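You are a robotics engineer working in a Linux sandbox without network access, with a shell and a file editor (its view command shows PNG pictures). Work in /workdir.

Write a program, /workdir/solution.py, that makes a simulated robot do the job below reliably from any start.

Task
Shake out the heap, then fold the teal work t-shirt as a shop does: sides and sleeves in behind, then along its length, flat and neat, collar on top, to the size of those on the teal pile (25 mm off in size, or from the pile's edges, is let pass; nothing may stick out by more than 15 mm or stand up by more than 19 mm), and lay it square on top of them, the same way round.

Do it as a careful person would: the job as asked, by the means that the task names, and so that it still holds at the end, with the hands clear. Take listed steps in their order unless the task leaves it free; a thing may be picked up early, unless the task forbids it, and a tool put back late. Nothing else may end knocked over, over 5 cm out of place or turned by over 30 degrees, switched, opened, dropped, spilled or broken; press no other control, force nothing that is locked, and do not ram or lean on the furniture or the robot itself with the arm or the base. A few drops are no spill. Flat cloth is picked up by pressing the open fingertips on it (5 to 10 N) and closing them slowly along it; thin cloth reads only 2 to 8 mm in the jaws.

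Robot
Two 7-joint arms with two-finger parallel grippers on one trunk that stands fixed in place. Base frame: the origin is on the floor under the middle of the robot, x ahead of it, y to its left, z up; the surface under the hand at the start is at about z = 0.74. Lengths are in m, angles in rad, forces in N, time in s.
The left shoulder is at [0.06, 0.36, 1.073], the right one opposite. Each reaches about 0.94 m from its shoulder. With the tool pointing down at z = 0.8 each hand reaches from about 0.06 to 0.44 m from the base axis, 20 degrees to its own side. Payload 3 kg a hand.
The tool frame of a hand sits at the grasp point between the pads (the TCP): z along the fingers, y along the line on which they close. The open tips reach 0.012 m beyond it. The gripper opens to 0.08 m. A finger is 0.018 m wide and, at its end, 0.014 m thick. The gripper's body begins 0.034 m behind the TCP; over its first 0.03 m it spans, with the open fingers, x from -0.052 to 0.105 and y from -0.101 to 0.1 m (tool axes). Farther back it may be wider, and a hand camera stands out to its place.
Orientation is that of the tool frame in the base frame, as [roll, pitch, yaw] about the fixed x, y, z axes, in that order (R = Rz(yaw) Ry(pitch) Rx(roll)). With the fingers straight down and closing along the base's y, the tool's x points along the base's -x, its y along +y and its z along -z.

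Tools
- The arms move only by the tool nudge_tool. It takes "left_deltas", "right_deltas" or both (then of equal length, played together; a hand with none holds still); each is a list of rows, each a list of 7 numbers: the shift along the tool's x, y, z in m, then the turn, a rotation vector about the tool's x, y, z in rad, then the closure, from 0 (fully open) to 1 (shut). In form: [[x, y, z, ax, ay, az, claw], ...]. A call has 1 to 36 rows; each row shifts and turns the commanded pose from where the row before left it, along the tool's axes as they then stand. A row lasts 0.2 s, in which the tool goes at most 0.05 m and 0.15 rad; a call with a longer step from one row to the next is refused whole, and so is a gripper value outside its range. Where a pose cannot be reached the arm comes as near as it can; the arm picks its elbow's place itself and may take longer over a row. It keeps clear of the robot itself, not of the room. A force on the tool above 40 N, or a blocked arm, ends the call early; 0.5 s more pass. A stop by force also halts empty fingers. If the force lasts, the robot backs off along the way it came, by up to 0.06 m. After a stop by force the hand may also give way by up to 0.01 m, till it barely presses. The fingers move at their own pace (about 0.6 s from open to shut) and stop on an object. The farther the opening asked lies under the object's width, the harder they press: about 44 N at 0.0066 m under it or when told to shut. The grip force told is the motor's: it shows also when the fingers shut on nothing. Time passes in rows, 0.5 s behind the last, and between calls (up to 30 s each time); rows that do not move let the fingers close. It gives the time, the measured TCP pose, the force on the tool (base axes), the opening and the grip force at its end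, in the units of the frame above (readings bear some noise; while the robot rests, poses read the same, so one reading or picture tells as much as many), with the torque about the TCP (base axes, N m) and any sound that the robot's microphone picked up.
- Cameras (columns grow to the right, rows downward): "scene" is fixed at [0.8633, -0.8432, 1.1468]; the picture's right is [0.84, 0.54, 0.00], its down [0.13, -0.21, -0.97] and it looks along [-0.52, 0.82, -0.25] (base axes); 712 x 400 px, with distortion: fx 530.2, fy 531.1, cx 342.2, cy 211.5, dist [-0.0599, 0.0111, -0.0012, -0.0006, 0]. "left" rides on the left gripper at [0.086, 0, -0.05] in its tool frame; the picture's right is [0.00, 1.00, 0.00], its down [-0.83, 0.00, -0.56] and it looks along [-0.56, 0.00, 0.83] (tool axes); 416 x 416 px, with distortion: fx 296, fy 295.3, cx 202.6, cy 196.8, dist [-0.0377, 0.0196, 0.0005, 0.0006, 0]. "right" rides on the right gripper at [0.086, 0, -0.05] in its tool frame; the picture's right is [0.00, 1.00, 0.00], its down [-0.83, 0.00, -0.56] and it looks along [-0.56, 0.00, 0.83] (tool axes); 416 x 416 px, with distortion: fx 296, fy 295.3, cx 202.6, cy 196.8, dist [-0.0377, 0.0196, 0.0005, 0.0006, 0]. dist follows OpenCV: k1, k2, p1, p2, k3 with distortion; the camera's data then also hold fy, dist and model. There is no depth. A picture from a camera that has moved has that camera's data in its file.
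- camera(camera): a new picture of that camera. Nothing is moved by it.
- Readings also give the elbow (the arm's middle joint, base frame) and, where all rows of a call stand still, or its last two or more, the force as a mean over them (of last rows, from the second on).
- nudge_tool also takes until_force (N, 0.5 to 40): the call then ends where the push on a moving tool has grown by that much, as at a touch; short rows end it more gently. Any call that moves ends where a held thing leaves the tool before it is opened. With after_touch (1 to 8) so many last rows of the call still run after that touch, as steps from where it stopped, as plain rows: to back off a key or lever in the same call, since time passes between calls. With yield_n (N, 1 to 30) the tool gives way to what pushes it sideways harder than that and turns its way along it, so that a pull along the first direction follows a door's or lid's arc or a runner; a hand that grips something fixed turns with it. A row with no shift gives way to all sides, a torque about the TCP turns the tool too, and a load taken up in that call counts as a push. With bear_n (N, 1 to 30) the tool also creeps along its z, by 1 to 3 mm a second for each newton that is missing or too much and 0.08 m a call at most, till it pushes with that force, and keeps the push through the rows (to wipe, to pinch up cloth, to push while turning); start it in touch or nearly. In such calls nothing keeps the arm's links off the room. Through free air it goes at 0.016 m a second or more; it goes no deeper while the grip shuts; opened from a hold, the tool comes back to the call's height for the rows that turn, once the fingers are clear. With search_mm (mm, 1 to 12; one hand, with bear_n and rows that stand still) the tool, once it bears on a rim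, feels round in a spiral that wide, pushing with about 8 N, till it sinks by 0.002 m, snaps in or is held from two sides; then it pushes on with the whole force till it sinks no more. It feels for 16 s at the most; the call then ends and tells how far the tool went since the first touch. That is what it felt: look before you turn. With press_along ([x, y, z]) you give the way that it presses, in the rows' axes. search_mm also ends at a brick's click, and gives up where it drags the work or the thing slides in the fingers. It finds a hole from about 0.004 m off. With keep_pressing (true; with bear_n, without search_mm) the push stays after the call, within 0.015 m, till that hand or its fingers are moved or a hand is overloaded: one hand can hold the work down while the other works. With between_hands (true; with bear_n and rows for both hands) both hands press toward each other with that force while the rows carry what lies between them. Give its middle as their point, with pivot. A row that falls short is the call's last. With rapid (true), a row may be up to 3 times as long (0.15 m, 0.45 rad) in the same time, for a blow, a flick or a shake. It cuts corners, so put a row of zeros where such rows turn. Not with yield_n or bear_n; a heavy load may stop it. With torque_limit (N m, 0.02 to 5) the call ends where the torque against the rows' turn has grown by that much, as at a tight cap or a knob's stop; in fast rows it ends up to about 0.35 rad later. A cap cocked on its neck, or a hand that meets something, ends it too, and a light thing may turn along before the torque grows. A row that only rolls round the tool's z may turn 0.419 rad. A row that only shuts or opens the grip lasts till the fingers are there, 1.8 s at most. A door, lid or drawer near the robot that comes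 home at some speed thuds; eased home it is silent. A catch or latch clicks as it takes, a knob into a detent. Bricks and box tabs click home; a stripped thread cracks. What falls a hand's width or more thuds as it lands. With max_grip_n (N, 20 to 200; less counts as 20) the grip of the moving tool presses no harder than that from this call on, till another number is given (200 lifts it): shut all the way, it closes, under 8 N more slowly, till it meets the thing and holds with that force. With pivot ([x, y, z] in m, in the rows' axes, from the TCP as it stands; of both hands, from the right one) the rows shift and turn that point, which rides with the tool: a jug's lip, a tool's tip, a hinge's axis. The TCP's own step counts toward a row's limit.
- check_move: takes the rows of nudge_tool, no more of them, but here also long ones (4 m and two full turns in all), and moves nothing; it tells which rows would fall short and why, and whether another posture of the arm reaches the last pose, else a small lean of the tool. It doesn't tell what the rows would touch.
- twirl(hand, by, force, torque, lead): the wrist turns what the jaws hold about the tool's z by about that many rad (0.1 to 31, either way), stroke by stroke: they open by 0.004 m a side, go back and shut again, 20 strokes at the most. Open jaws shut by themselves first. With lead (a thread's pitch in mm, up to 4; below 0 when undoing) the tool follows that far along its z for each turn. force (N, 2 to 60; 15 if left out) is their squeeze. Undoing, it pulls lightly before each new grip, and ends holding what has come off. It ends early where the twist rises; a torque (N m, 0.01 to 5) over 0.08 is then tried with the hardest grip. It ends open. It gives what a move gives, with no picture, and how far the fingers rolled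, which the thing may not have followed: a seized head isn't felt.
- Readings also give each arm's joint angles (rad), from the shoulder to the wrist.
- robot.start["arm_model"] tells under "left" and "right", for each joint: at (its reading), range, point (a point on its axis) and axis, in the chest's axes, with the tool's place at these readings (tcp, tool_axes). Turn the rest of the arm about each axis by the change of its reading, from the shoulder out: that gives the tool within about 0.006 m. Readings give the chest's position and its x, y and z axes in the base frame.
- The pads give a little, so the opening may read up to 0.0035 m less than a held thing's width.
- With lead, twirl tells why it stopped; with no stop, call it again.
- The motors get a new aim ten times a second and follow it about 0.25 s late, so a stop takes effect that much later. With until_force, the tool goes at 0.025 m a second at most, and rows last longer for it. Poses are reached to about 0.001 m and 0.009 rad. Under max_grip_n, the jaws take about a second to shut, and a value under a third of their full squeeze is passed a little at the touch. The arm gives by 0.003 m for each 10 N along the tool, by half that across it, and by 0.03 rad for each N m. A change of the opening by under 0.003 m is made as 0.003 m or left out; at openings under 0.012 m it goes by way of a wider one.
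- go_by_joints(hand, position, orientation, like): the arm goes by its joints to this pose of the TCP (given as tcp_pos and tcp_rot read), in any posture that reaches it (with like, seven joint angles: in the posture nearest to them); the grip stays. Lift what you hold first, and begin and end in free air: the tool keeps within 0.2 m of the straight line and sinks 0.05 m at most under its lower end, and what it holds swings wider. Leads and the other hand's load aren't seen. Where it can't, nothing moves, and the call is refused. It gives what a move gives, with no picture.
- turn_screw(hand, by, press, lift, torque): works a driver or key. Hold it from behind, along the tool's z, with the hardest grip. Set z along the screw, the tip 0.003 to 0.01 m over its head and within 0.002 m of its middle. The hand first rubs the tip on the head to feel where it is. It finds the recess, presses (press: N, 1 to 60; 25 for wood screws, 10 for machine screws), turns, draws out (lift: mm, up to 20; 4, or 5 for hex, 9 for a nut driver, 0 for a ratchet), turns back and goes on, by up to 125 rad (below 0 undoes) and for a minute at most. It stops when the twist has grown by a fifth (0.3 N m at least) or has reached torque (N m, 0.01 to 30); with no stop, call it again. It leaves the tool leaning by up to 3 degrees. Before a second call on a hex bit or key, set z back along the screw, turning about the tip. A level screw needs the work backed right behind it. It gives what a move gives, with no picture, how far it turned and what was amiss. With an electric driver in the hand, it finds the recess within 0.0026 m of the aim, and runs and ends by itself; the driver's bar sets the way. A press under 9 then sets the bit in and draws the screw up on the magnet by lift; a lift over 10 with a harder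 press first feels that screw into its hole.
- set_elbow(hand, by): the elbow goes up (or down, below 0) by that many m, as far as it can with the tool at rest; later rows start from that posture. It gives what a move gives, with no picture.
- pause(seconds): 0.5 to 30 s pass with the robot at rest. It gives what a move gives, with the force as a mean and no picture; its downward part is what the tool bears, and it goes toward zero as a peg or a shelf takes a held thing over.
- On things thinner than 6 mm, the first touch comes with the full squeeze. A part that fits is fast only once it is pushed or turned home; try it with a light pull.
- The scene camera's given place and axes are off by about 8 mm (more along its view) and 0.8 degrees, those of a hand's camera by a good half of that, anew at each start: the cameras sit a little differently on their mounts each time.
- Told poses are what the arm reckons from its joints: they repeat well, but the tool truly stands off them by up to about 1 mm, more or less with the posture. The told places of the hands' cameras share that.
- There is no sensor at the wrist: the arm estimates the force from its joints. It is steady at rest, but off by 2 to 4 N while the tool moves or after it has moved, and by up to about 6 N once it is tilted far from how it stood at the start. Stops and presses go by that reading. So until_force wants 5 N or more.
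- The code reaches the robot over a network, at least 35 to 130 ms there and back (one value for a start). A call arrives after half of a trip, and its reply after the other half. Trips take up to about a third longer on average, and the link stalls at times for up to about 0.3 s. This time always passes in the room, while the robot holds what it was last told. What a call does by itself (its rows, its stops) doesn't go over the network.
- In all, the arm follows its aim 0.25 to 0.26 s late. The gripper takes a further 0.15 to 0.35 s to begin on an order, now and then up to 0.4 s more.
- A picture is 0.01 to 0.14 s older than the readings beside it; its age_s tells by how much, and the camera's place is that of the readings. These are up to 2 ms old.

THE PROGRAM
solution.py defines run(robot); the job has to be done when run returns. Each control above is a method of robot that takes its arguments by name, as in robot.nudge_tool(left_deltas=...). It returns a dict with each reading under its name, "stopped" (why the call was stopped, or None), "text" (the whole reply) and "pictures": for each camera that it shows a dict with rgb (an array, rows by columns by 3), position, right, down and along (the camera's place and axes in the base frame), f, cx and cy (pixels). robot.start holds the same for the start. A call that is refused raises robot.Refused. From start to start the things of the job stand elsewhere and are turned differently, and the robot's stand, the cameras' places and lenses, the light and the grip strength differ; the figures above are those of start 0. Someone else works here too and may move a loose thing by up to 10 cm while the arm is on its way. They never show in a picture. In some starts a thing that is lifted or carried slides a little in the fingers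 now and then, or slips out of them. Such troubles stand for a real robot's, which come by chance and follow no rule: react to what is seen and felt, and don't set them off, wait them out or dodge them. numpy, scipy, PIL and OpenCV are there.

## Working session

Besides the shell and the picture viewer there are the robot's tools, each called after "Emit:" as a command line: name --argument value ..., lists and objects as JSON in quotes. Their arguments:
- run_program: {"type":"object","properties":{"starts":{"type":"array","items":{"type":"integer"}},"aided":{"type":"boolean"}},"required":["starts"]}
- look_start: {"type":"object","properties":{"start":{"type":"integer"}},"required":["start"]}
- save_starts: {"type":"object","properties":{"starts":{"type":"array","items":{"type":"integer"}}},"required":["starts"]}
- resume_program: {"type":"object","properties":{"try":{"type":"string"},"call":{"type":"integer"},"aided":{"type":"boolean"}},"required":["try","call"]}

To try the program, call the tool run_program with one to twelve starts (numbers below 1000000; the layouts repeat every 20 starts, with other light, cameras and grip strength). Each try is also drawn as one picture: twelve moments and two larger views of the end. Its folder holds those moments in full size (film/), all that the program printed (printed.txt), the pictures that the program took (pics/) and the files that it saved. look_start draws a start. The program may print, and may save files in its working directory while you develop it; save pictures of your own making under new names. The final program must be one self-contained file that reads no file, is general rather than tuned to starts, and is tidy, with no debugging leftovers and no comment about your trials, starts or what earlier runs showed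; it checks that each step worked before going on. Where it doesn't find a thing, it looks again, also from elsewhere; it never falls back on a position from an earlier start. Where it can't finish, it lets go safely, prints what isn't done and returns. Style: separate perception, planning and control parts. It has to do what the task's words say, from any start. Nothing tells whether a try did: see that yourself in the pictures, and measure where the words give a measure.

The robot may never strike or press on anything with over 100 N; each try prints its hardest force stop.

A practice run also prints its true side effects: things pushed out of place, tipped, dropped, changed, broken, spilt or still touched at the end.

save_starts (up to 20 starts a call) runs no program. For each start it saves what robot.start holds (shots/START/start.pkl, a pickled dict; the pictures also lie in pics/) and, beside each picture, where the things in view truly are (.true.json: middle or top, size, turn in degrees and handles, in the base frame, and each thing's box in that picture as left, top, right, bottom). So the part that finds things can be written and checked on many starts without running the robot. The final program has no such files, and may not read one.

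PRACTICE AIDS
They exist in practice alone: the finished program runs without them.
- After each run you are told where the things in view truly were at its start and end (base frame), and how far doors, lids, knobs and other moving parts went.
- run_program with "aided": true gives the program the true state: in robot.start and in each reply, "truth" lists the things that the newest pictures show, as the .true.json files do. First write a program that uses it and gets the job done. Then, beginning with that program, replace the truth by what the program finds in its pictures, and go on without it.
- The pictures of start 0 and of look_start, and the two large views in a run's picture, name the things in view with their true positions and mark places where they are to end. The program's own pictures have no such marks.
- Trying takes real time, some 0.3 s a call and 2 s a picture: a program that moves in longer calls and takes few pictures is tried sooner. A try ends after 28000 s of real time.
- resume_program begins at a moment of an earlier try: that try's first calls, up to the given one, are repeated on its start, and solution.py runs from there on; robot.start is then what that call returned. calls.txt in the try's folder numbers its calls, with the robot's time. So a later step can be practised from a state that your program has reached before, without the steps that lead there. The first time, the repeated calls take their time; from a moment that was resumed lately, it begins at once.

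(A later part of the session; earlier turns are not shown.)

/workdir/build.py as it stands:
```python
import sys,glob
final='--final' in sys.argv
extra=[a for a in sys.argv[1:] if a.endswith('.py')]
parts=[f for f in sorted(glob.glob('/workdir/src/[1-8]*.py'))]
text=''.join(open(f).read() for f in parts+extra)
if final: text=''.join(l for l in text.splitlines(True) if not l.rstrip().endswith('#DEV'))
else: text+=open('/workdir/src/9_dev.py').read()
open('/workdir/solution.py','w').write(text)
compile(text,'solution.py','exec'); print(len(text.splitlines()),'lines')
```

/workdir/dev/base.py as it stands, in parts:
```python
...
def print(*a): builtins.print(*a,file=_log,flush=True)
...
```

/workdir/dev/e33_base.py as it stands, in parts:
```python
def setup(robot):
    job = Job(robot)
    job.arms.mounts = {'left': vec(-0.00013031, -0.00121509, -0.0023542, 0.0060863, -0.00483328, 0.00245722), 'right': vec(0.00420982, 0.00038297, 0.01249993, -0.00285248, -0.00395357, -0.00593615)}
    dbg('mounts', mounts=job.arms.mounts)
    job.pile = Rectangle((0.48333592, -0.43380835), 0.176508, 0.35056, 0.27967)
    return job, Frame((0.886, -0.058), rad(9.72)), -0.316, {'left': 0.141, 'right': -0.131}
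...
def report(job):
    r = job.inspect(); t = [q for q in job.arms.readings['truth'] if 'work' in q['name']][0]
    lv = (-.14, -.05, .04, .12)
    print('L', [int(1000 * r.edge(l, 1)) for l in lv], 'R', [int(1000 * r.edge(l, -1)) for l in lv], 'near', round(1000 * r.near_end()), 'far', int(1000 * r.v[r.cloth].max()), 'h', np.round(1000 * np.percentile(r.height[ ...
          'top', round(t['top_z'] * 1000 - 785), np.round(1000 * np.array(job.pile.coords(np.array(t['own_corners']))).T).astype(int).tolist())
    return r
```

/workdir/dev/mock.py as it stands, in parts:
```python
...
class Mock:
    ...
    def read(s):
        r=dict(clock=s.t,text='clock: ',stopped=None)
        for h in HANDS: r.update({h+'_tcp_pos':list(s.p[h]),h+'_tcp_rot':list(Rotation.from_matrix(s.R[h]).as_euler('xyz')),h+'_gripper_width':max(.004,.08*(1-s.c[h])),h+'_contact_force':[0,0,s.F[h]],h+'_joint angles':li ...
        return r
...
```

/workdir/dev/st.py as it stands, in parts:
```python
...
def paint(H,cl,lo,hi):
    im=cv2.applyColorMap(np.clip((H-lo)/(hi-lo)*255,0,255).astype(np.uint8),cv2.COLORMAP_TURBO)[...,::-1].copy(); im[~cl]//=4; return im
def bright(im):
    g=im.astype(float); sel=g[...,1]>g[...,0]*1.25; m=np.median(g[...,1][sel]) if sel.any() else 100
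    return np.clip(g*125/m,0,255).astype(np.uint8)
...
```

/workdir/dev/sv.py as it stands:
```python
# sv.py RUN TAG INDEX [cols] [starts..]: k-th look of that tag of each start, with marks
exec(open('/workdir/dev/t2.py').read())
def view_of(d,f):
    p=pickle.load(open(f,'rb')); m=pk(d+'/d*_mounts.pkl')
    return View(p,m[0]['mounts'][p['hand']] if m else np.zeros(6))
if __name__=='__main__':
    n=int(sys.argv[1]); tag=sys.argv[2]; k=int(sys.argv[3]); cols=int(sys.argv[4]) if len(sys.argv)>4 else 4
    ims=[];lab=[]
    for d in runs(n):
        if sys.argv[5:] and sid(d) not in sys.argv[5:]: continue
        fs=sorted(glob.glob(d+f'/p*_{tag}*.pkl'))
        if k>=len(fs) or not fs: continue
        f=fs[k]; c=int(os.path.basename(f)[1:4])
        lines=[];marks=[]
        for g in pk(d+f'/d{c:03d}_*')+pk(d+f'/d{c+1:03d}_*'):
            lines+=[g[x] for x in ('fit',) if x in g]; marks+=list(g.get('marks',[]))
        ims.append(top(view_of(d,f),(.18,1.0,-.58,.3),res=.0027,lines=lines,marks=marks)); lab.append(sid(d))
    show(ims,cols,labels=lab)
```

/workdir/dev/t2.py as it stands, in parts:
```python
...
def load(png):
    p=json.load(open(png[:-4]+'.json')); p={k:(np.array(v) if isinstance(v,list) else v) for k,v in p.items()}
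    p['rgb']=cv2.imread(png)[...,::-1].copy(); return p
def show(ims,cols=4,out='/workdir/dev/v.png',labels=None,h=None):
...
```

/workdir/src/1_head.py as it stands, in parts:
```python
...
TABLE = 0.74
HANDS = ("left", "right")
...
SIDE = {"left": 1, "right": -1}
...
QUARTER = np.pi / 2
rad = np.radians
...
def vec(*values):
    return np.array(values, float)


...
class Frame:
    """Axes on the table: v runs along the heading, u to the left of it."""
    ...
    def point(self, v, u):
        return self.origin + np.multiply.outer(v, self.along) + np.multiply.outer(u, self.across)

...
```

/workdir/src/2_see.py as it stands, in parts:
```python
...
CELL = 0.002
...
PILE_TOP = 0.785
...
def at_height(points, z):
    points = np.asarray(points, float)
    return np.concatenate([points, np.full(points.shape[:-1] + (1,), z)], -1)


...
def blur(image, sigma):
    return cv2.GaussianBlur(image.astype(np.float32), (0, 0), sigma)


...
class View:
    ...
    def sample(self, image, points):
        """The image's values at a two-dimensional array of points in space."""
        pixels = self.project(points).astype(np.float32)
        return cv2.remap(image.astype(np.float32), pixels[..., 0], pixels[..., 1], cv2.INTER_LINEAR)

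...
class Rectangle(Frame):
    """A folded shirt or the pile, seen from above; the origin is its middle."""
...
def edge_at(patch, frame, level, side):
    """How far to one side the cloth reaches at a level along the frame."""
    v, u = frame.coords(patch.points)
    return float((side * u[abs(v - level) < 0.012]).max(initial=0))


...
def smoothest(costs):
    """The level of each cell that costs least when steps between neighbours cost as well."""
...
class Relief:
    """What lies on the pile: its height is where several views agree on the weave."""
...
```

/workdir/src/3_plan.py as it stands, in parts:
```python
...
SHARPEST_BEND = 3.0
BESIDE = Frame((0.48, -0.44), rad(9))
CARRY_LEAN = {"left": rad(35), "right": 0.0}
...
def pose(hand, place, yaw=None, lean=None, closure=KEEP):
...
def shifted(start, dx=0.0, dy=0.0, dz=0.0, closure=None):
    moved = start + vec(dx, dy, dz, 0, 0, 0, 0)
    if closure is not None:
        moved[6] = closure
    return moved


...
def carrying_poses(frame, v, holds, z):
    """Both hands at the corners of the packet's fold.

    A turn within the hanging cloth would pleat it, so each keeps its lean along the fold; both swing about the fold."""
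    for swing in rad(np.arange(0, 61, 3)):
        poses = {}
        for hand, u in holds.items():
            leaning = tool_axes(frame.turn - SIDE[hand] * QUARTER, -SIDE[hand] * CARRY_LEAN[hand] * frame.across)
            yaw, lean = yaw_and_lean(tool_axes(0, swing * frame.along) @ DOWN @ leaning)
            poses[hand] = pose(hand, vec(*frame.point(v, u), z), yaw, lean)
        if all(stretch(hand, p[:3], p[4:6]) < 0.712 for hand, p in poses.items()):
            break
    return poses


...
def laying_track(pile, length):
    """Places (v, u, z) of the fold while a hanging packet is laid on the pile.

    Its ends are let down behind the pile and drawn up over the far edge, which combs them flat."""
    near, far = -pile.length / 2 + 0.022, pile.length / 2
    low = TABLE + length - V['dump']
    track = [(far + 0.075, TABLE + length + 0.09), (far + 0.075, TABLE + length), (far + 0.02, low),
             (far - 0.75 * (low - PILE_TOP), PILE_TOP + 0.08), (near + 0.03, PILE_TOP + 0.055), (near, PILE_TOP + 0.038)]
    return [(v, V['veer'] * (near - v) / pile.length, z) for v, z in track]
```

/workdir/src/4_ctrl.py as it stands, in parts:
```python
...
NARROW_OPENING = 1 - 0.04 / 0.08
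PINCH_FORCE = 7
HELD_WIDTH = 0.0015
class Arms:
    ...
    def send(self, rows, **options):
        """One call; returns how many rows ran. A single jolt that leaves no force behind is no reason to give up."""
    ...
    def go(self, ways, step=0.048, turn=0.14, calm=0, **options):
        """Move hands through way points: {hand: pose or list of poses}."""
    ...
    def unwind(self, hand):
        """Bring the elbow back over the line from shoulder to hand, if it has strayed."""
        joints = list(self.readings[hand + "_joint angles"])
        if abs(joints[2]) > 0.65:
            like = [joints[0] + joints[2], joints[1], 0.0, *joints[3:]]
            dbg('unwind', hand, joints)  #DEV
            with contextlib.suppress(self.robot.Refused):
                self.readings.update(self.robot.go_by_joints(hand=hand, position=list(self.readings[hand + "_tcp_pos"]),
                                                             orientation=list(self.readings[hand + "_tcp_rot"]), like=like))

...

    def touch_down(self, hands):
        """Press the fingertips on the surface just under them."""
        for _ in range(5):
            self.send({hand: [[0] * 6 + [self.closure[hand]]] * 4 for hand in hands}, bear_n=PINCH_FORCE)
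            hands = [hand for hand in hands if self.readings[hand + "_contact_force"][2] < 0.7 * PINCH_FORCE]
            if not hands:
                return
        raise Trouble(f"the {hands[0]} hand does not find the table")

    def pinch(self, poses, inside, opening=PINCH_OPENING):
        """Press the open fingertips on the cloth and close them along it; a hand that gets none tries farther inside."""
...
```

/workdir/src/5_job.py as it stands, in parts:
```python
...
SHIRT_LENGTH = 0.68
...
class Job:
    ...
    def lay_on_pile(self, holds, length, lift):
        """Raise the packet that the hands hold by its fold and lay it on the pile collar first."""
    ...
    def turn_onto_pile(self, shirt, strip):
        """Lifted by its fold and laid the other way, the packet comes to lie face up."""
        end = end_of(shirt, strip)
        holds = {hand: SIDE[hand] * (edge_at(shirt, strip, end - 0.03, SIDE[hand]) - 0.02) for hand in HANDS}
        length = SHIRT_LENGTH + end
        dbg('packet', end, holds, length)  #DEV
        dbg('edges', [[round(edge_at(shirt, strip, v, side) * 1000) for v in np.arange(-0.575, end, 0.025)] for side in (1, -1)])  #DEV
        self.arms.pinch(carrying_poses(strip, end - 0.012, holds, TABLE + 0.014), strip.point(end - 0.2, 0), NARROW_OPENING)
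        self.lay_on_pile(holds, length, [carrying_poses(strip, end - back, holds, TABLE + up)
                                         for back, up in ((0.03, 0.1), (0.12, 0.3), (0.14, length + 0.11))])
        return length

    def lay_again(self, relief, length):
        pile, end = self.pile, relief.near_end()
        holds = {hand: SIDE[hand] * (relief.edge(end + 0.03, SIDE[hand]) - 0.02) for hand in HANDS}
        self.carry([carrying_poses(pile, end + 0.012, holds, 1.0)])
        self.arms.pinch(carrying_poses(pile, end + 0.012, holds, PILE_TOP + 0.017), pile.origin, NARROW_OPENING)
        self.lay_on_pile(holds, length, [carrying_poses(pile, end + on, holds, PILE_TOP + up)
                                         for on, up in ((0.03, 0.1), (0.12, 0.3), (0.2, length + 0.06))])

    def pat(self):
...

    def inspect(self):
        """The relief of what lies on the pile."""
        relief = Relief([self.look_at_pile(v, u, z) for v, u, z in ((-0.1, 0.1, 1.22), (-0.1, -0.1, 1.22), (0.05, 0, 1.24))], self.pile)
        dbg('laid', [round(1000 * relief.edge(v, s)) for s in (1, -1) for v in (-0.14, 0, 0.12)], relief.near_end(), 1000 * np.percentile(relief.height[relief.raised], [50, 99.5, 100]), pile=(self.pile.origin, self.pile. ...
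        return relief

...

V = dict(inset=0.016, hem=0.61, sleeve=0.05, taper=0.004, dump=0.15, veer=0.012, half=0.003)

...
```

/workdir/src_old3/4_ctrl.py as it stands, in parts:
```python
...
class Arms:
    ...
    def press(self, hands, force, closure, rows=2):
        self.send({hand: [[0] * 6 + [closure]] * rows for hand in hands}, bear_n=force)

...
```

View /workdir/dev/v.png

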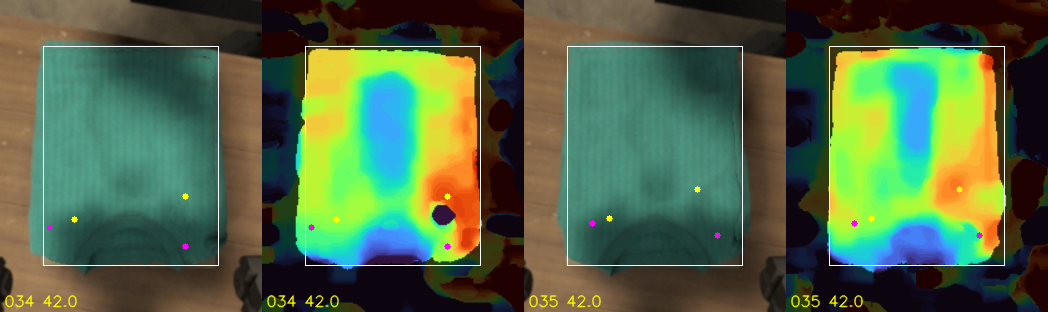

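```bash
cd /workdir; cat > dev/tp.py <<'E'
# tp.py RUNDIR: true places of the pile at each picture
import sys,glob,pickle,os
last=None
for f in sorted(glob.glob(sys.argv[1]+'/p*.pkl')):
    t=[(q['name'][:6],q['centre'],q['yaw']) for q in pickle.load(open(f,'rb'))['truth'] or [] if 'folded' in q['name'] or 'board' in q['name']]
    if t and t!=last: print(os.path.basename(f),t); last=t
E
for s in 65 72 74 77; do echo == $s; python3 dev/tp.py runs/032_start$s | tail -9 | cut -c1-200; done; for s in 65 77; do echo == $s; tail -32 runs/032_start$s/log.txt | cut -c1-190; done
```

```text
== 65
p002_calibrate_left.pkl [('folded', [0.504, -0.653, 0.778], -76.0)]
p037_lay_diagonal_left.pkl [('folded', [0.504, -0.653, 0.778], -76.0), ('folded', [0.508, -0.656, 0.758], -79.0), ('laundr', [0.505, -0.659, 0.744], -78.0)]
p120_inspect_right.pkl [('folded', [0.482, -0.432, 0.778], -80.0), ('folded', [0.488, -0.431, 0.758], -83.0), ('laundr', [0.485, -0.437, 0.744], -81.0)]
p150_inspect_right.pkl [('folded', [0.482, -0.433, 0.778], -80.0), ('folded', [0.488, -0.431, 0.758], -83.0), ('laundr', [0.485, -0.437, 0.744], -81.0)]
p170_return_board_right.pkl [('folded', [0.482, -0.433, 0.778], -80.0)]
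p179_stack_right.pkl [('folded', [0.477, -0.658, 0.776], -79.0)]
== 72
p017_measure_pile_right.pkl [('folded', [0.523, -0.676, 0.778], -91.0)]
p035_lay_diagonal_left.pkl [('folded', [0.523, -0.676, 0.778], -91.0), ('folded', [0.528, -0.687, 0.758], -94.0), ('laundr', [0.523, -0.682, 0.744], -92.0)]
p118_inspect_right.pkl [('folded', [0.465, -0.447, 0.778], -79.0), ('folded', [0.492, -0.442, 0.758], -83.0), ('laundr', [0.489, -0.449, 0.744], -81.0)]
== 74
p017_measure_pile_right.pkl [('folded', [0.513, -0.711, 0.778], -107.0)]
p035_lay_diagonal_left.pkl [('folded', [0.513, -0.711, 0.778], -107.0), ('folded', [0.513, -0.712, 0.758], -109.0), ('laundr', [0.511, -0.717, 0.744], -108.0)]
p119_inspect_right.pkl [('folded', [0.508, -0.436, 0.778], -80.0), ('folded', [0.513, -0.434, 0.758], -83.0), ('laundr', [0.509, -0.441, 0.744], -81.0)]
p152_inspect_right.pkl [('folded', [0.508, -0.436, 0.778], -80.0), ('folded', [0.513, -0.435, 0.758], -83.0), ('laundr', [0.509, -0.441, 0.744], -81.0)]
p174_return_board_right.pkl [('folded', [0.508, -0.436, 0.778], -80.0)]
== 77
p017_measure_pile_right.pkl [('folded', [0.508, -0.745, 0.778], -80.0)]
p036_lay_diagonal_left.pkl [('folded', [0.508, -0.745, 0.778], -80.0), ('folded', [0.513, -0.744, 0.758], -83.0), ('laundr', [0.51, -0.751, 0.744], -81.0)]
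p118_inspect_right.pkl [('folded', [0.484, -0.451, 0.778], -80.0), ('folded', [0.489, -0.45, 0.758], -82.0), ('laundr', [0.486, -0.457, 0.744], -81.0)]
p146_inspect_right.pkl [('folded', [0.484, -0.452, 0.778], -80.0), ('folded', [0.489, -0.451, 0.758], -82.0), ('laundr', [0.486, -0.457, 0.744], -81.0)]
p166_return_board_right.pkl [('folded', [0.484, -0.452, 0.778], -80.0)]
p176_stack_right.pkl [('folded', [0.484, -0.743, 0.774], -83.0)]
== 65
    l p=[0.4  0.1  1.25] F=[-1.4, -0.3, 1.8] w=0.0503 q=[0.1, -0.4, 0.4, 2.0, 0.2, 1.5, -0.2] 
    r p=[ 0.561 -0.419  1.147] F=[-3.9, -1.5, 0.9] w=0.0775 q=[-0.2, 0.3, 0.1, 1.4, -0.2, 2.1, -0.2]
#168 camera right {'own_corners': [[0.591, -0.251, 0.742], [0.609, -0.617, 0.746], [0.61, -0.505, 0.795], [0.614, -0.311, 0.797]], 'neck': [0.688, -0.457, 0.773], 'top_z': 0.826, 'lies_open'
  * laid [138, 162, 154, 142, 172, 176] -0.164 [20. 37. 38.]
#169 look_at_pile<return_board t=370.6 real=3017  
    l p=[0.402 0.099 1.25 ] F=[1.8, -0.6, 0.9] w=0.0503 q=[0.1, -0.4, 0.4, 2.0, 0.2, 1.5, -0.2] 
    r p=[ 0.473 -0.432  1.215] F=[-1.9, -1.4, -0.2] w=0.0775 q=[-0.2, -0.1, 0.1, 1.8, -0.1, 1.9, -0.3]
    TRUE {'name': 'teal work t-shirt', 'centre': [0.501, -0.435, 0.795], 'corners': [[0.66, -0.598, 0.775], [0.607, -0.216, 0.761], [0.326, -0.305, 0.791], [0.339, -0.59, 0.813]], 'top_z': 0
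    TRUE {'name': 'folded teal t-shirt', 'centre': [0.482, -0.433, 0.778], 'size': [0.286, 0.372, 0.02], 'yaw': -80.0, 'tilt': 0, 'foot_top_z': [0.769, 0.788]}
#170 camera right {'own_corners': [[0.591, -0.251, 0.742], [0.609, -0.617, 0.746], [0.61, -0.505, 0.795], [0.614, -0.311, 0.797]], 'neck': [0.688, -0.457, 0.773], 'top_z': 0.826, 'lies_open'
  * push [ 0.481 -0.466] -0.024 [ 0.5   -0.652] 12.319 [-84.576, -77.681]
#171 push_board<return_board t=375.3 real=3045  
    r p=[ 0.455 -0.278  0.766] F=[-3.4, 0.1, 23.9] w=0.0796 q=[0.1, 0.5, 0.3, 2.3, -1.1, 1.1, -0.2]
  * SHORT right 0.008 [ 0.454 -0.282  0.759  1.57  -0.    -0.855  0.   ]
#172 touch_down<push_board t=376.7 real=3062  
    r p=[ 0.455 -0.276  0.766] F=[-0.7, -3.1, 14.8] w=0.08 q=[0.1, 0.5, 0.3, 2.3, -1.1, 1.1, -0.2]
#173 push_board<return_board t=377.4 real=3070  
    r p=[ 0.455 -0.28   0.768] F=[0.3, 2.6, 9.2] w=0.08 q=[0.1, 0.5, 0.3, 2.3, -1.1, 1.1, -0.2]
#174 push_board<return_board t=381.2 real=3112  
    r p=[ 0.44  -0.381  0.769] F=[-0.7, -3.5, 7.5] w=0.08 q=[-0.0, 0.4, 0.2, 2.5, -1.3, 1.0, -0.2]
#175 push_board<return_board t=381.9 real=3121  
    r p=[ 0.434 -0.379  0.769] F=[1.3, -2.0, 6.8] w=0.08 q=[0.0, 0.4, 0.2, 2.5, -1.3, 1.0, -0.2]
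#176 push_board<return_board t=385.7 real=3160  
    r p=[ 0.426 -0.48   0.77 ] F=[0.2, -0.9, 3.2] w=0.08 q=[-0.1, 0.4, 0.0, 2.6, -1.7, 0.8, -0.2]
#177 push_board<return_board t=387.4 real=3171  
    r p=[ 0.424 -0.469  1.   ] F=[0.9, -1.0, 2.8] w=0.08 q=[-0.1, -0.4, 0.1, 2.8, -1.1, 0.9, -1.0]
#178 look_at_pile<stack t=390.4 real=3174  
    l p=[0.4   0.101 1.25 ] F=[-0.6, -1.4, -0.6] w=0.0503 q=[0.1, -0.4, 0.4, 2.0, 0.2, 1.5, -0.2] 
    r p=[ 0.492 -0.653  1.217] F=[-2.2, -0.5, 0.1] w=0.08 q=[-0.3, 0.1, -0.2, 1.5, -0.3, 1.9, -0.7]
    TRUE {'name': 'teal work t-shirt', 'centre': [0.492, -0.641, 0.79], 'corners': [[0.663, -0.792, 0.785], [0.571, -0.41, 0.753], [0.307, -0.536, 0.791], [0.343, -0.802, 0.802]], 'top_z': 0
    TRUE {'name': 'folded teal t-shirt', 'centre': [0.477, -0.658, 0.776], 'size': [0.286, 0.372, 0.02], 'yaw': -79.0, 'tilt': 3, 'foot_top_z': [0.759, 0.793]}
#179 camera right {'own_corners': [[0.565, -0.433, 0.75], [0.613, -0.822, 0.743], [0.603, -0.713, 0.788], [0.589, -0.506, 0.8]], 'neck': [0.672, -0.639, 0.778], 'top_z': 0.823, 'lies_open': 
== 77
#164 camera right {'own_corners': [[0.566, -0.248, 0.76], [0.637, -0.587, 0.784], [0.608, -0.567, 0.798], [0.607, -0.294, 0.79]], 'neck': [0.663, -0.439, 0.79], 'top_z': 0.827, 'lies_open': 
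  * laid [138, 176, 176, 142, 166, 182] -0.168 [21. 42. 51.]
#165 look_at_pile<return_board t=372.7 real=2852  
    l p=[0.4  0.1  1.25] F=[0.6, 0.0, 0.8] w=0.0504 q=[0.1, -0.5, 0.5, 2.0, 0.2, 1.5, -0.2] 
    r p=[ 0.472 -0.456  1.216] F=[-1.1, 1.4, -3.3] w=0.0777 q=[-0.1, -0.1, 0.0, 1.8, -0.2, 1.9, -0.4]
    TRUE {'name': 'teal work t-shirt', 'centre': [0.488, -0.449, 0.795], 'corners': [[0.649, -0.611, 0.79], [0.561, -0.216, 0.758], [0.303, -0.347, 0.796], [0.344, -0.626, 0.795]], 'top_z': 
    TRUE {'name': 'folded teal t-shirt', 'centre': [0.484, -0.452, 0.778], 'size': [0.286, 0.372, 0.02], 'yaw': -80.0, 'tilt': 0, 'foot_top_z': [0.769, 0.788]}
#166 camera right {'own_corners': [[0.566, -0.248, 0.76], [0.637, -0.587, 0.784], [0.608, -0.567, 0.798], [0.607, -0.294, 0.79]], 'neck': [0.663, -0.439, 0.79], 'top_z': 0.827, 'lies_open': 
  * push [ 0.488 -0.48 ] 3.493 [ 0.506 -0.743] 9.489 [-88.450, -80.511]
#167 push_board<return_board t=377.4 real=2872 stopped in row 17 (right hand): the force on the tool passed its limit at 40 N (the readings are from after the stop); the commanded pose is no
    r p=[ 0.483 -0.291  0.768] F=[-2.9, 3.2, 2.3] w=0.0774 q=[0.2, 0.5, 0.2, 2.3, -1.1, 1.1, -0.3]
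#168 push_board<return_board t=378.6 real=2885  
    r p=[ 0.482 -0.291  0.767] F=[-2.6, 6.1, 17.3] w=0.0795 q=[0.2, 0.5, 0.2, 2.3, -1.1, 1.1, -0.3]
  * SHORT right 0.008 [ 0.482 -0.294  0.759  1.632  0.052 -0.854  0.   ]
#169 touch_down<push_board t=380.0 real=2896  
    r p=[ 0.482 -0.29   0.767] F=[-0.9, 1.6, 8.9] w=0.0798 q=[0.2, 0.5, 0.2, 2.3, -1.1, 1.1, -0.3]
#170 push_board<return_board t=380.8 real=2906  
    r p=[ 0.482 -0.293  0.769] F=[1.0, 6.3, 2.7] w=0.0801 q=[0.2, 0.5, 0.2, 2.3, -1.1, 1.1, -0.3]
#171 push_board<return_board t=384.5 real=2958  
    r p=[ 0.493 -0.43   0.769] F=[-0.2, -0.1, 1.9] w=0.0801 q=[0.0, 0.5, 0.1, 2.4, -1.3, 0.9, -0.4]
#172 push_board<return_board t=385.5 real=2971  
    r p=[ 0.462 -0.426  0.77 ] F=[0.9, 0.4, -1.0] w=0.0801 q=[0.0, 0.4, 0.1, 2.5, -1.3, 0.9, -0.3]
#173 push_board<return_board t=389.3 real=3021  
    r p=[ 0.448 -0.564  0.77 ] F=[0.7, -0.4, -0.2] w=0.0801 q=[-0.2, 0.4, -0.1, 2.5, -1.8, 0.7, -0.2]
#174 push_board<return_board t=391.1 real=3034  
    r p=[ 0.448 -0.554  0.999] F=[0.6, 0.7, -3.8] w=0.0801 q=[-0.1, -0.3, -0.1, 2.7, -1.3, 0.8, -1.0]
#175 look_at_pile<stack t=394.2 real=3036  
    l p=[0.4  0.1  1.25] F=[0.0, -0.6, 0.3] w=0.0504 q=[0.1, -0.5, 0.5, 2.0, 0.2, 1.5, -0.2] 
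    r p=[ 0.498 -0.744  1.217] F=[-0.5, 1.4, -2.5] w=0.0801 q=[-0.3, 0.3, -0.4, 1.2, -0.2, 1.9, -0.9]
    TRUE {'name': 'teal work t-shirt', 'centre': [0.48, -0.729, 0.789], 'corners': [[0.646, -0.893, 0.789], [0.525, -0.493, 0.763], [0.301, -0.632, 0.804], [0.337, -0.907, 0.791]], 'top_z': 
    TRUE {'name': 'folded teal t-shirt', 'centre': [0.484, -0.743, 0.774], 'size': [0.286, 0.372, 0.02], 'yaw': -83.0, 'tilt': 2, 'foot_top_z': [0.759, 0.79]}
#176 camera right {'own_corners': [[0.548, -0.519, 0.756], [0.632, -0.87, 0.789], [0.602, -0.849, 0.789], [0.584, -0.568, 0.773]], 'neck': [0.646, -0.707, 0.786], 'top_z': 0.822, 'lies_open'
```

```bash
cd /workdir; grep -A22 "\* packet" runs/032_start72/log.txt | cut -c1-200; grep -n "limit at 40" runs/032_start72/log.txt | cut -c1-120; grep -h "\* shirt" runs/032_start72/log.txt | tail -2; echo; for s in 60 61 63 64 66 68 76; do python3 dev/tp.py runs/032_start$s | grep inspect | head -1| cut -c1-160; done; for d in runs/031_*; do python3 dev/tp.py $d | tail -3 | grep laundr | tail -1 | cut -c1-160; done
```

```text
  * packet -0.315 {left: 0.119, right: -0.117} 0.365
  * edges [[136, 138, 142, 144, 148, 145, 138, 138, 138, 139, 138], [124, 127, 134, 134, 134, 134, 134, 134, 136, 136, 137]]
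#111 pinch<turn_onto_pile t=264.7 real=1965  
    l p=[ 0.538 -0.002  0.764] F=[-0.3, -1.7, 3.1] w=0.04 q=[0.4, 0.7, 0.3, 2.0, 1.5, 0.3, -2.3] 
    r p=[ 0.574 -0.234  0.763] F=[1.3, 1.2, 1.4] w=0.0396 q=[0.1, 0.5, 0.1, 2.2, -0.2, 0.4, -1.3]
#112 touch_down<pinch t=266.1 real=1986  
    l p=[ 0.538 -0.003  0.763] F=[-0.5, -0.1, 8.1] w=0.04 q=[0.4, 0.7, 0.3, 2.0, 1.5, 0.3, -2.3] 
    r p=[ 0.575 -0.234  0.76 ] F=[0.7, 0.3, 6.6] w=0.0398 q=[0.1, 0.6, 0.1, 2.2, -0.2, 0.4, -1.3]
#113 pinch<turn_onto_pile t=267.4 real=2012  
    l p=[ 0.539 -0.003  0.763] F=[-0.3, -1.6, 7.4] w=0.0036 q=[0.4, 0.7, 0.3, 2.0, 1.5, 0.3, -2.3] 
    r p=[ 0.575 -0.235  0.761] F=[0.7, -1.0, 7.9] w=0.0062 q=[0.1, 0.6, 0.1, 2.2, -0.2, 0.4, -1.4]
#114 carry<lay_on_pile t=273.2 real=2118  
    l p=[ 0.714 -0.297  1.192] F=[-0.3, 0.3, -1.0] w=0.003 q=[0.8, 1.1, 0.1, 0.6, -0.7, 0.5, -0.5] 
    r p=[ 0.752 -0.535  1.191] F=[0.9, 1.1, -1.3] w=0.0054 q=[0.0, 0.2, -0.3, 1.9, 1.3, 0.4, -3.0]
#115 carry<lay_on_pile t=278.5 real=2227  
    l p=[ 0.311 -0.355  0.821] F=[0.0, -0.6, 1.0] w=0.0028 q=[1.0, 0.9, 0.2, 1.7, -0.2, -0.0, -0.0] 
    r p=[ 0.354 -0.591  0.822] F=[2.9, 1.8, 0.7] w=0.0052 q=[0.1, 0.1, -0.7, 2.8, 0.3, 0.3, -2.6]
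#116 let_go<lay_on_pile t=280.8 real=2258  
    l p=[ 0.312 -0.354  0.92 ] F=[0.5, -3.0, -2.2] w=0.0502 q=[0.9, 0.7, 0.3, 1.8, -0.2, 0.1, -0.1] 
    r p=[ 0.353 -0.591  0.921] F=[0.9, 1.5, 0.0] w=0.0502 q=[-0.0, -0.3, -0.7, 2.8, -0.4, 0.6, -2.2]
#117 look_at_pile<inspect t=284.5 real=2263  
    l p=[0.398 0.101 1.249] F=[0.3, 0.5, 0.4] w=0.0502 q=[0.3, -0.4, 0.2, 2.0, 0.1, 1.5, -0.1] 
    r p=[ 0.431 -0.371  1.143] F=[1.7, 0.7, -0.2] w=0.08 q=[-0.1, -0.4, 0.2, 2.2, -0.2, 1.6, -0.1]
466:#173 carry<lay_on_pile t=371.5 real=3077 stopped in row 2 (left hand): the force on the tool passed its limit at 40 
  * shirt [ 0.517 -0.673] -2.348 0.086
  * shirt [ 0.483 -0.448] 10.308 0.086

p115_inspect_right.pkl [('folded', [0.468, -0.448, 0.778], -78.0), ('folded', [0.491, -0.442, 0.758], -82.0), ('laundr', [0.49, -0.448, 0.744], -81.0)]
p118_inspect_right.pkl [('folded', [0.464, -0.421, 0.778], -79.0), ('folded', [0.482, -0.419, 0.758], -82.0), ('laundr', [0.484, -0.425, 0.744], -81.0)]
p118_inspect_right.pkl [('folded', [0.49, -0.427, 0.778], -80.0), ('folded', [0.495, -0.426, 0.758], -82.0), ('laundr', [0.492, -0.432, 0.744], -81.0)]
p119_inspect_right.pkl [('folded', [0.489, -0.459, 0.778], -80.0), ('folded', [0.493, -0.458, 0.758], -82.0), ('laundr', [0.49, -0.464, 0.744], -81.0)]
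p117_inspect_right.pkl [('folded', [0.485, -0.446, 0.778], -80.0), ('folded', [0.49, -0.445, 0.758], -83.0), ('laundr', [0.486, -0.452, 0.744], -81.0)]
p117_inspect_right.pkl [('folded', [0.483, -0.431, 0.778], -80.0), ('folded', [0.487, -0.43, 0.758], -82.0), ('laundr', [0.484, -0.437, 0.744], -81.0)]
p118_inspect_right.pkl [('folded', [0.486, -0.434, 0.778], -80.0), ('folded', [0.491, -0.433, 0.758], -82.0), ('laundr', [0.487, -0.439, 0.744], -81.0)]
p114_lay_on_pile_scene.pkl [('folded', [0.482, -0.421, 0.778], -80.0), ('folded', [0.487, -0.42, 0.758], -83.0), ('laundr', [0.483, -0.426, 0.744], -81.0)]
p122_dev_stereo_right.pkl [('folded', [0.488, -0.43, 0.778], -80.0), ('folded', [0.493, -0.429, 0.758], -83.0), ('laundr', [0.489, -0.435, 0.744], -81.0)]
p123_lay_on_pile_scene.pkl [('folded', [0.482, -0.422, 0.778], -80.0), ('folded', [0.486, -0.421, 0.758], -83.0), ('laundr', [0.483, -0.427, 0.744], -81.0)]
p119_lay_on_pile_scene.pkl [('folded', [0.488, -0.447, 0.778], -80.0), ('folded', [0.492, -0.446, 0.758], -82.0), ('laundr', [0.489, -0.452, 0.744], -81.0)]
p115_lay_on_pile_scene.pkl [('folded', [0.483, -0.439, 0.778], -80.0), ('folded', [0.488, -0.438, 0.758], -83.0), ('laundr', [0.484, -0.445, 0.744], -81.0)]
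p115_lay_on_pile_scene.pkl [('folded', [0.486, -0.446, 0.778], -80.0), ('folded', [0.491, -0.444, 0.758], -83.0), ('laundr', [0.487, -0.451, 0.744], -81.0)]
p121_dev_stereo_right.pkl [('folded', [0.483, -0.432, 0.778], -80.0), ('folded', [0.488, -0.431, 0.758], -83.0), ('laundr', [0.485, -0.438, 0.744], -81.0)]
p122_dev_stereo_right.pkl [('folded', [0.477, -0.439, 0.778], -79.0), ('folded', [0.485, -0.437, 0.758], -82.0), ('laundr', [0.483, -0.443, 0.744], -81.0)]
p123_lay_on_pile_scene.pkl [('folded', [0.496, -0.463, 0.778], -80.0), ('folded', [0.501, -0.462, 0.758], -82.0), ('laundr', [0.497, -0.468, 0.744], -81.0)]
p117_lay_on_pile_scene.pkl [('folded', [0.483, -0.431, 0.778], -80.0), ('folded', [0.487, -0.43, 0.758], -82.0), ('laundr', [0.484, -0.436, 0.744], -81.0)]
p118_lay_on_pile_scene.pkl [('folded', [0.489, -0.446, 0.778], -80.0), ('folded', [0.494, -0.444, 0.758], -83.0), ('laundr', [0.49, -0.451, 0.744], -82.0)]
p122_dev_stereo_right.pkl [('folded', [0.478, -0.414, 0.778], -80.0), ('folded', [0.483, -0.413, 0.758], -82.0), ('laundr', [0.48, -0.419, 0.744], -81.0)]
```

```bash
cd /workdir; python3 - <<'E'
p='src/2_see.py'; s=open(p).read()
s+='''
    def level(self):
        return float(np.median(self.height[self.raised]))

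    def bumps(self, least):
        """Places (v, u, height) that stand at least so far over the rest, the highest first."""
        left, found = np.where(self.raised, blur(self.height * self.raised, 1.5), 0), []
        while left.max() > self.level() + least:
            top = np.unravel_index(left.argmax(), left.shape)
            found.append((self.v[top], self.u[top], left[top]))
            left[np.hypot(self.v - self.v[top], self.u - self.u[top]) < 0.05] = 0
        return found
'''
open(p,'w').write(s)
p='src/5_job.py'; s=open(p).read()
a=s.index("    def lay_again"); b=s.index("    def inspect")
s=s[:a]+'''    def pat(self, bumps):
        """Press bumps down with the right hand's fingertips."""
        arms, pile = self.arms, self.pile
        for v, u, height in sorted(bumps, key=lambda bump: (bump[1] > 0, bump[0] * bump[1])):
            above = pose("right", vec(*pile.point(v, u), PILE_TOP + height + 0.03), pile.turn + QUARTER, 0, PAT_OPENING)
            arms.go({"right": [above, shifted(above, dz=-0.025)]})
            arms.press(["right"], 7)
            arms.go({"right": above})

'''+s[b:]
s=s.replace("dump=0.15, veer=0.012,","dump=0.06, veer=0.0, grip=0.06,")
s=s.replace("edge_at(shirt, strip, end - 0.03, SIDE[hand]) - 0.02)","edge_at(shirt, strip, end - 0.03, SIDE[hand]) - V['grip'])")
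open(p,'w').write(s)
p='src/4_ctrl.py'; s=open(p).read()
s=s.replace("PINCH_FORCE = 7","PAT_OPENING = 1 - 0.025 / 0.08\nPINCH_FORCE = 7")
s=s.replace('''    def touch_down(self, hands):''','''    def press(self, hands, rows):
        self.send({hand: [[0] * 6 + [self.closure[hand]]] * rows for hand in hands}, bear_n=PINCH_FORCE)

    def touch_down(self, hands):''').replace('''            self.send({hand: [[0] * 6 + [self.closure[hand]]] * 4 for hand in hands}, bear_n=PINCH_FORCE)
            hands =''','''            self.press(hands, 4)
            hands =''')
s=s.replace("abs(joints[2]) > 0.65","abs(joints[2]) > 0.5")
open(p,'w').write(s)
p='src/3_plan.py'; s=open(p).read()
s=s.replace("track = [(far + 0.075, TABLE + length + 0.09), (far + 0.075, TABLE + length), (far + 0.02, low),","track = [(far + 0.055, TABLE + length + 0.08), (far + 0.055, TABLE + length + 0.01), (far + 0.01, low),")
s=s.replace("np.arange(0, 61, 3)):\n        poses","np.arange(0, 76, 3)):\n        poses")
s=s.replace("BESIDE = Frame((0.48, -0.44), rad(9))","BESIDE = Frame((0.476, -0.44), rad(12))")
open(p,'w').write(s)
E
cat > dev/e34.py <<'E'
def run(robot):
    job, strip, end, edges = setup(robot); arms = job.arms
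    holds = {h: edges[h] - SIDE[h] * V['grip'] for h in HANDS}; length = SHIRT_LENGTH + end
    arms.pinch(carrying_poses(strip, end - 0.012, holds, TABLE + 0.014), strip.point(end - 0.2, 0), NARROW_OPENING)
    job.lay_on_pile(holds, length, [carrying_poses(strip, end - back, holds, TABLE + up) for back, up in ((0.01, 0.1), (0.0, 0.27), (-0.03, length + 0.09))])
    for k in range(2):
        b = report(job).bumps(0.007)[:6]; print(np.round(np.array(b) * 1000).astype(int).tolist())
        job.pat(b)
    report(job)
E
python3 build.py dev/e33_base.py dev/e34.py; grep -n "#" runs/032_start63/log.txt | grep pat | head -3; sed -n '/pat<stack/,+2p' runs/032_start63/log.txt | grep " r " | head -3
```

```text
1299 lines
319:#123 carry<pat t=309.6 real=2447  
322:#124 pat<stack t=311.0 real=2454  
325:#125 touch_down<pat t=312.4 real=2474  
    r p=[ 0.394 -0.572  0.826] F=[-1.6, -0.4, -0.2] w=0.0776 q=[-1.0, 0.1, 0.4, 2.7, -0.2, 0.3, -2.2]
    r p=[ 0.393 -0.573  0.857] F=[-0.8, 0.8, -0.3] w=0.0776 q=[-1.0, 0.0, 0.5, 2.7, 0.0, 0.4, -2.3]
    r p=[ 0.437 -0.565  0.826] F=[-0.5, 0.5, -1.8] w=0.0776 q=[-1.0, 0.2, 0.4, 2.6, -0.2, 0.4, -2.1]
```

Emit:
resume_program --try "031_start42" --call 109 --aided true

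```text
start 42: the program ran to its end; ended at 375 s after 61 calls; force stops 0; side effects: tee board was pushed out of place; picture: runs/037_start42/film.png
truly, at the start (base frame, m): teal work t-shirt middle [0.519, -0.235, 0.781], its own corners (two of the hem, then the upper outer ends) [[0.424, -0.248, 0.749], [0.527, -0.213, 0.741], [0.433, -0.342, 0.748], [0.444, -0.171, 0.741]], the middle of its top edge [0.625, -0.269, 0.744], 12% lying open
truly, at the end (base frame, m): teal work t-shirt middle [0.475, -0.441, 0.8], its own corners (two of the hem, then the upper outer ends) [[0.612, -0.326, 0.795], [0.626, -0.525, 0.797], [0.592, -0.477, 0.797], [0.527, -0.368, 0.802]], the middle of its top edge [0.653, -0.41, 0.79], 29% lying open; folded teal t-shirt middle [0.488, -0.43, 0.778], turned -80.0 degrees; folded teal t-shirt middle [0.493, -0.429, 0.758], turned -83.0 degrees; laundry board middle [0.489, -0.435, 0.744], turned -81.0 degrees
L [124, 124, 124, 120] R [129, 135, 137, 145] near -174 far 184 h [24. 45. 47.] top 47 [[146, 84], [122, -115], [99, -63], [56, 57]]
[[-146, 116, 46], [134, 108, 45], [-146, -120, 40], [48, 114, 39], [54, 58, 38], [-2, 114, 36]]
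L [128, 124, 110, 124] R [129, 135, 139, 147] near -172 far 182 h [25. 40. 58.] top 37 [[146, 84], [122, -115], [99, -63], [55, 57]]
[[42, 104, 55], [-150, 114, 40], [-134, -124, 34], [72, -134, 34], [-58, 114, 34], [92, 112, 34]]
L [128, 126, 114, 128] R [129, 137, 137, 145] near -174 far 186 h [25. 36. 53.] top 37 [[146, 84], [124, -115], [99, -62], [55, 57]]
```

```bash
cd /workdir; python3 dev/r5.py 37 0,1,2 >/dev/null; grep -A1 "press<pat" runs/037*/log.txt | grep " r " | cut -c1-80; grep "SHORT\|NOTE" runs/037*/log.txt | cut -c1-160
```

```text
    r p=[ 0.36  -0.577  0.817] F=[0.3, 0.9, 0.2] w=0.025 q=[-0.9, 0.1, 0.3, 2.8,
    r p=[ 0.319 -0.345  0.819] F=[-1.8, 1.5, 0.5] w=0.025 q=[-1.0, -1.3, 1.7, 3.
    r p=[ 0.462 -0.323  0.818] F=[-0.4, 1.9, 1.4] w=0.025 q=[-1.4, -1.4, 1.7, 2.
    r p=[ 0.527 -0.367  0.82 ] F=[0.6, 2.9, 2.6] w=0.025 q=[-1.7, -1.4, 1.7, 2.4
    r p=[ 0.511 -0.313  0.822] F=[-0.9, 2.2, 2.8] w=0.025 q=[-1.5, -1.4, 1.7, 2.
    r p=[ 0.597 -0.304  0.817] F=[0.6, 1.9, 2.4] w=0.025 q=[-1.7, -1.4, 1.8, 2.1
    r p=[ 0.577 -0.553  0.812] F=[0.4, 0.5, 4.2] w=0.0252 q=[-2.4, -0.9, 2.0, 2.
    r p=[ 0.373 -0.58   0.814] F=[-0.2, 1.9, 0.9] w=0.0254 q=[-2.2, -0.7, 1.9, 2
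    r p=[ 0.315 -0.347  0.817] F=[-1.8, 2.2, 0.1] w=0.0254 q=[-1.0, -1.4, 1.8, 3
    r p=[ 0.407 -0.332  0.812] F=[-0.5, 3.0, 1.5] w=0.0254 q=[-1.3, -1.4, 1.7, 2
    r p=[ 0.507 -0.324  0.834] F=[-1.0, 1.8, 1.8] w=0.0254 q=[-1.5, -1.4, 1.7, 2
    r p=[ 0.555 -0.308  0.813] F=[0.4, 0.5, 3.0] w=0.0254 q=[-1.6, -1.4, 1.7, 2.
    NOTE right hand out of reach, approached as far as the arm can: row 5 (row 5: joint 4 at its end (1 is at the shoulder); short by 0.006 m and 0.0 rad)
    NOTE right hand out of reach, approached as far as the arm can: row 1 (row 1: joint 4 at its end (1 is at the shoulder); short by 0.01 m and 0.0 rad)
  * SHORT right 0.010 [ 0.316 -0.348  0.855  1.747  0.     0.     0.688]
```

View /workdir/dev/v.png

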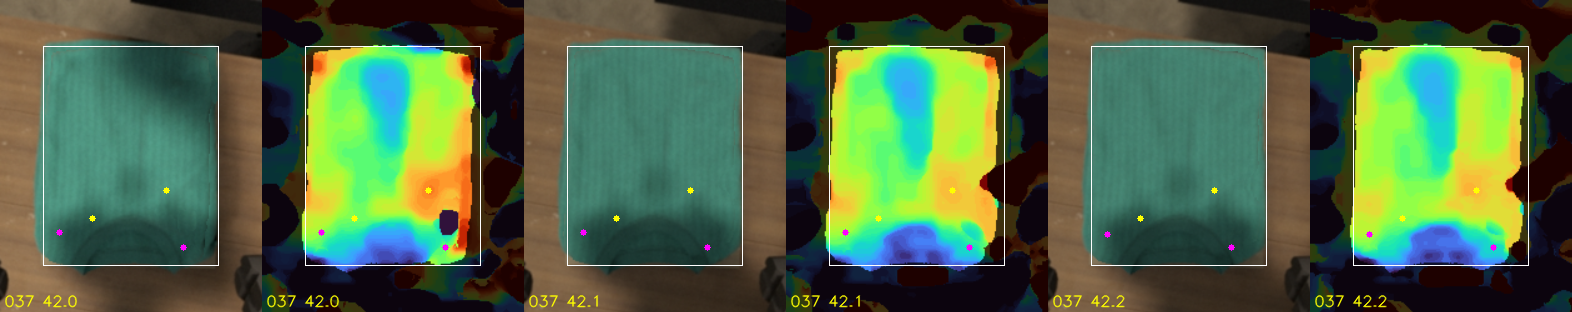

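```bash
cd /workdir; cat > /tmp/a.py <<'E'
exec(open('/workdir/dev/st.py').read().split("if __name__=='__main__':\n    n=")[0])
ims=[];lab=[]
for d,k in (('037_start42',0),('037_start42',1),('032_start63',0),('032_start72',1),('032_start77',0),('032_start68',0)):
    d='/workdir/runs/'+d; F=sorted(glob.glob(d+'/p*_inspect_right.pkl'))[3*k:3*k+3]; p=Rectangle(*pk(d+'/d*_laid.pkl')[k]['pile']); views=[view_of(d,f) for f in F]
    V_,U=np.meshgrid(np.arange(-0.25, 0.25, CELL), np.arange(-0.21, 0.21, CELL), indexing="ij")
    places, levels = p.point(V_,U), PILE_TOP + np.arange(-0.02, 0.08, 0.001)
    shades, costs = [blur(np.log(view.rgb.mean(2) + 6), 0.6) for view in views], []
    for z in levels:
        w = [view.sample(shade, at_height(places, z)) for view, shade in zip(views, shades)]
        w = [a - blur(a, 5) for a in w]; w = [a / np.sqrt(blur(a ** 2, 4) + 1e-5) for a in w]
        costs.append(-np.mean([blur(a * b, 4) for a, b in itertools.combinations(w, 2)], 0))
    costs=np.array(costs); best=smoothest(costs); c=-np.take_along_axis(costs,best[None],0)[0]
    r=Relief(views,p); ims+= [paint(r.height,r.cloth,0,.05),paint(c,r.cloth,0,1),bright(views[0].rgb[:250,100:310])]; lab+=[sid(d)]*3
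show(ims,6,labels=lab,h=300)
E
python3 /tmp/a.py
```

```text
(no output)
```

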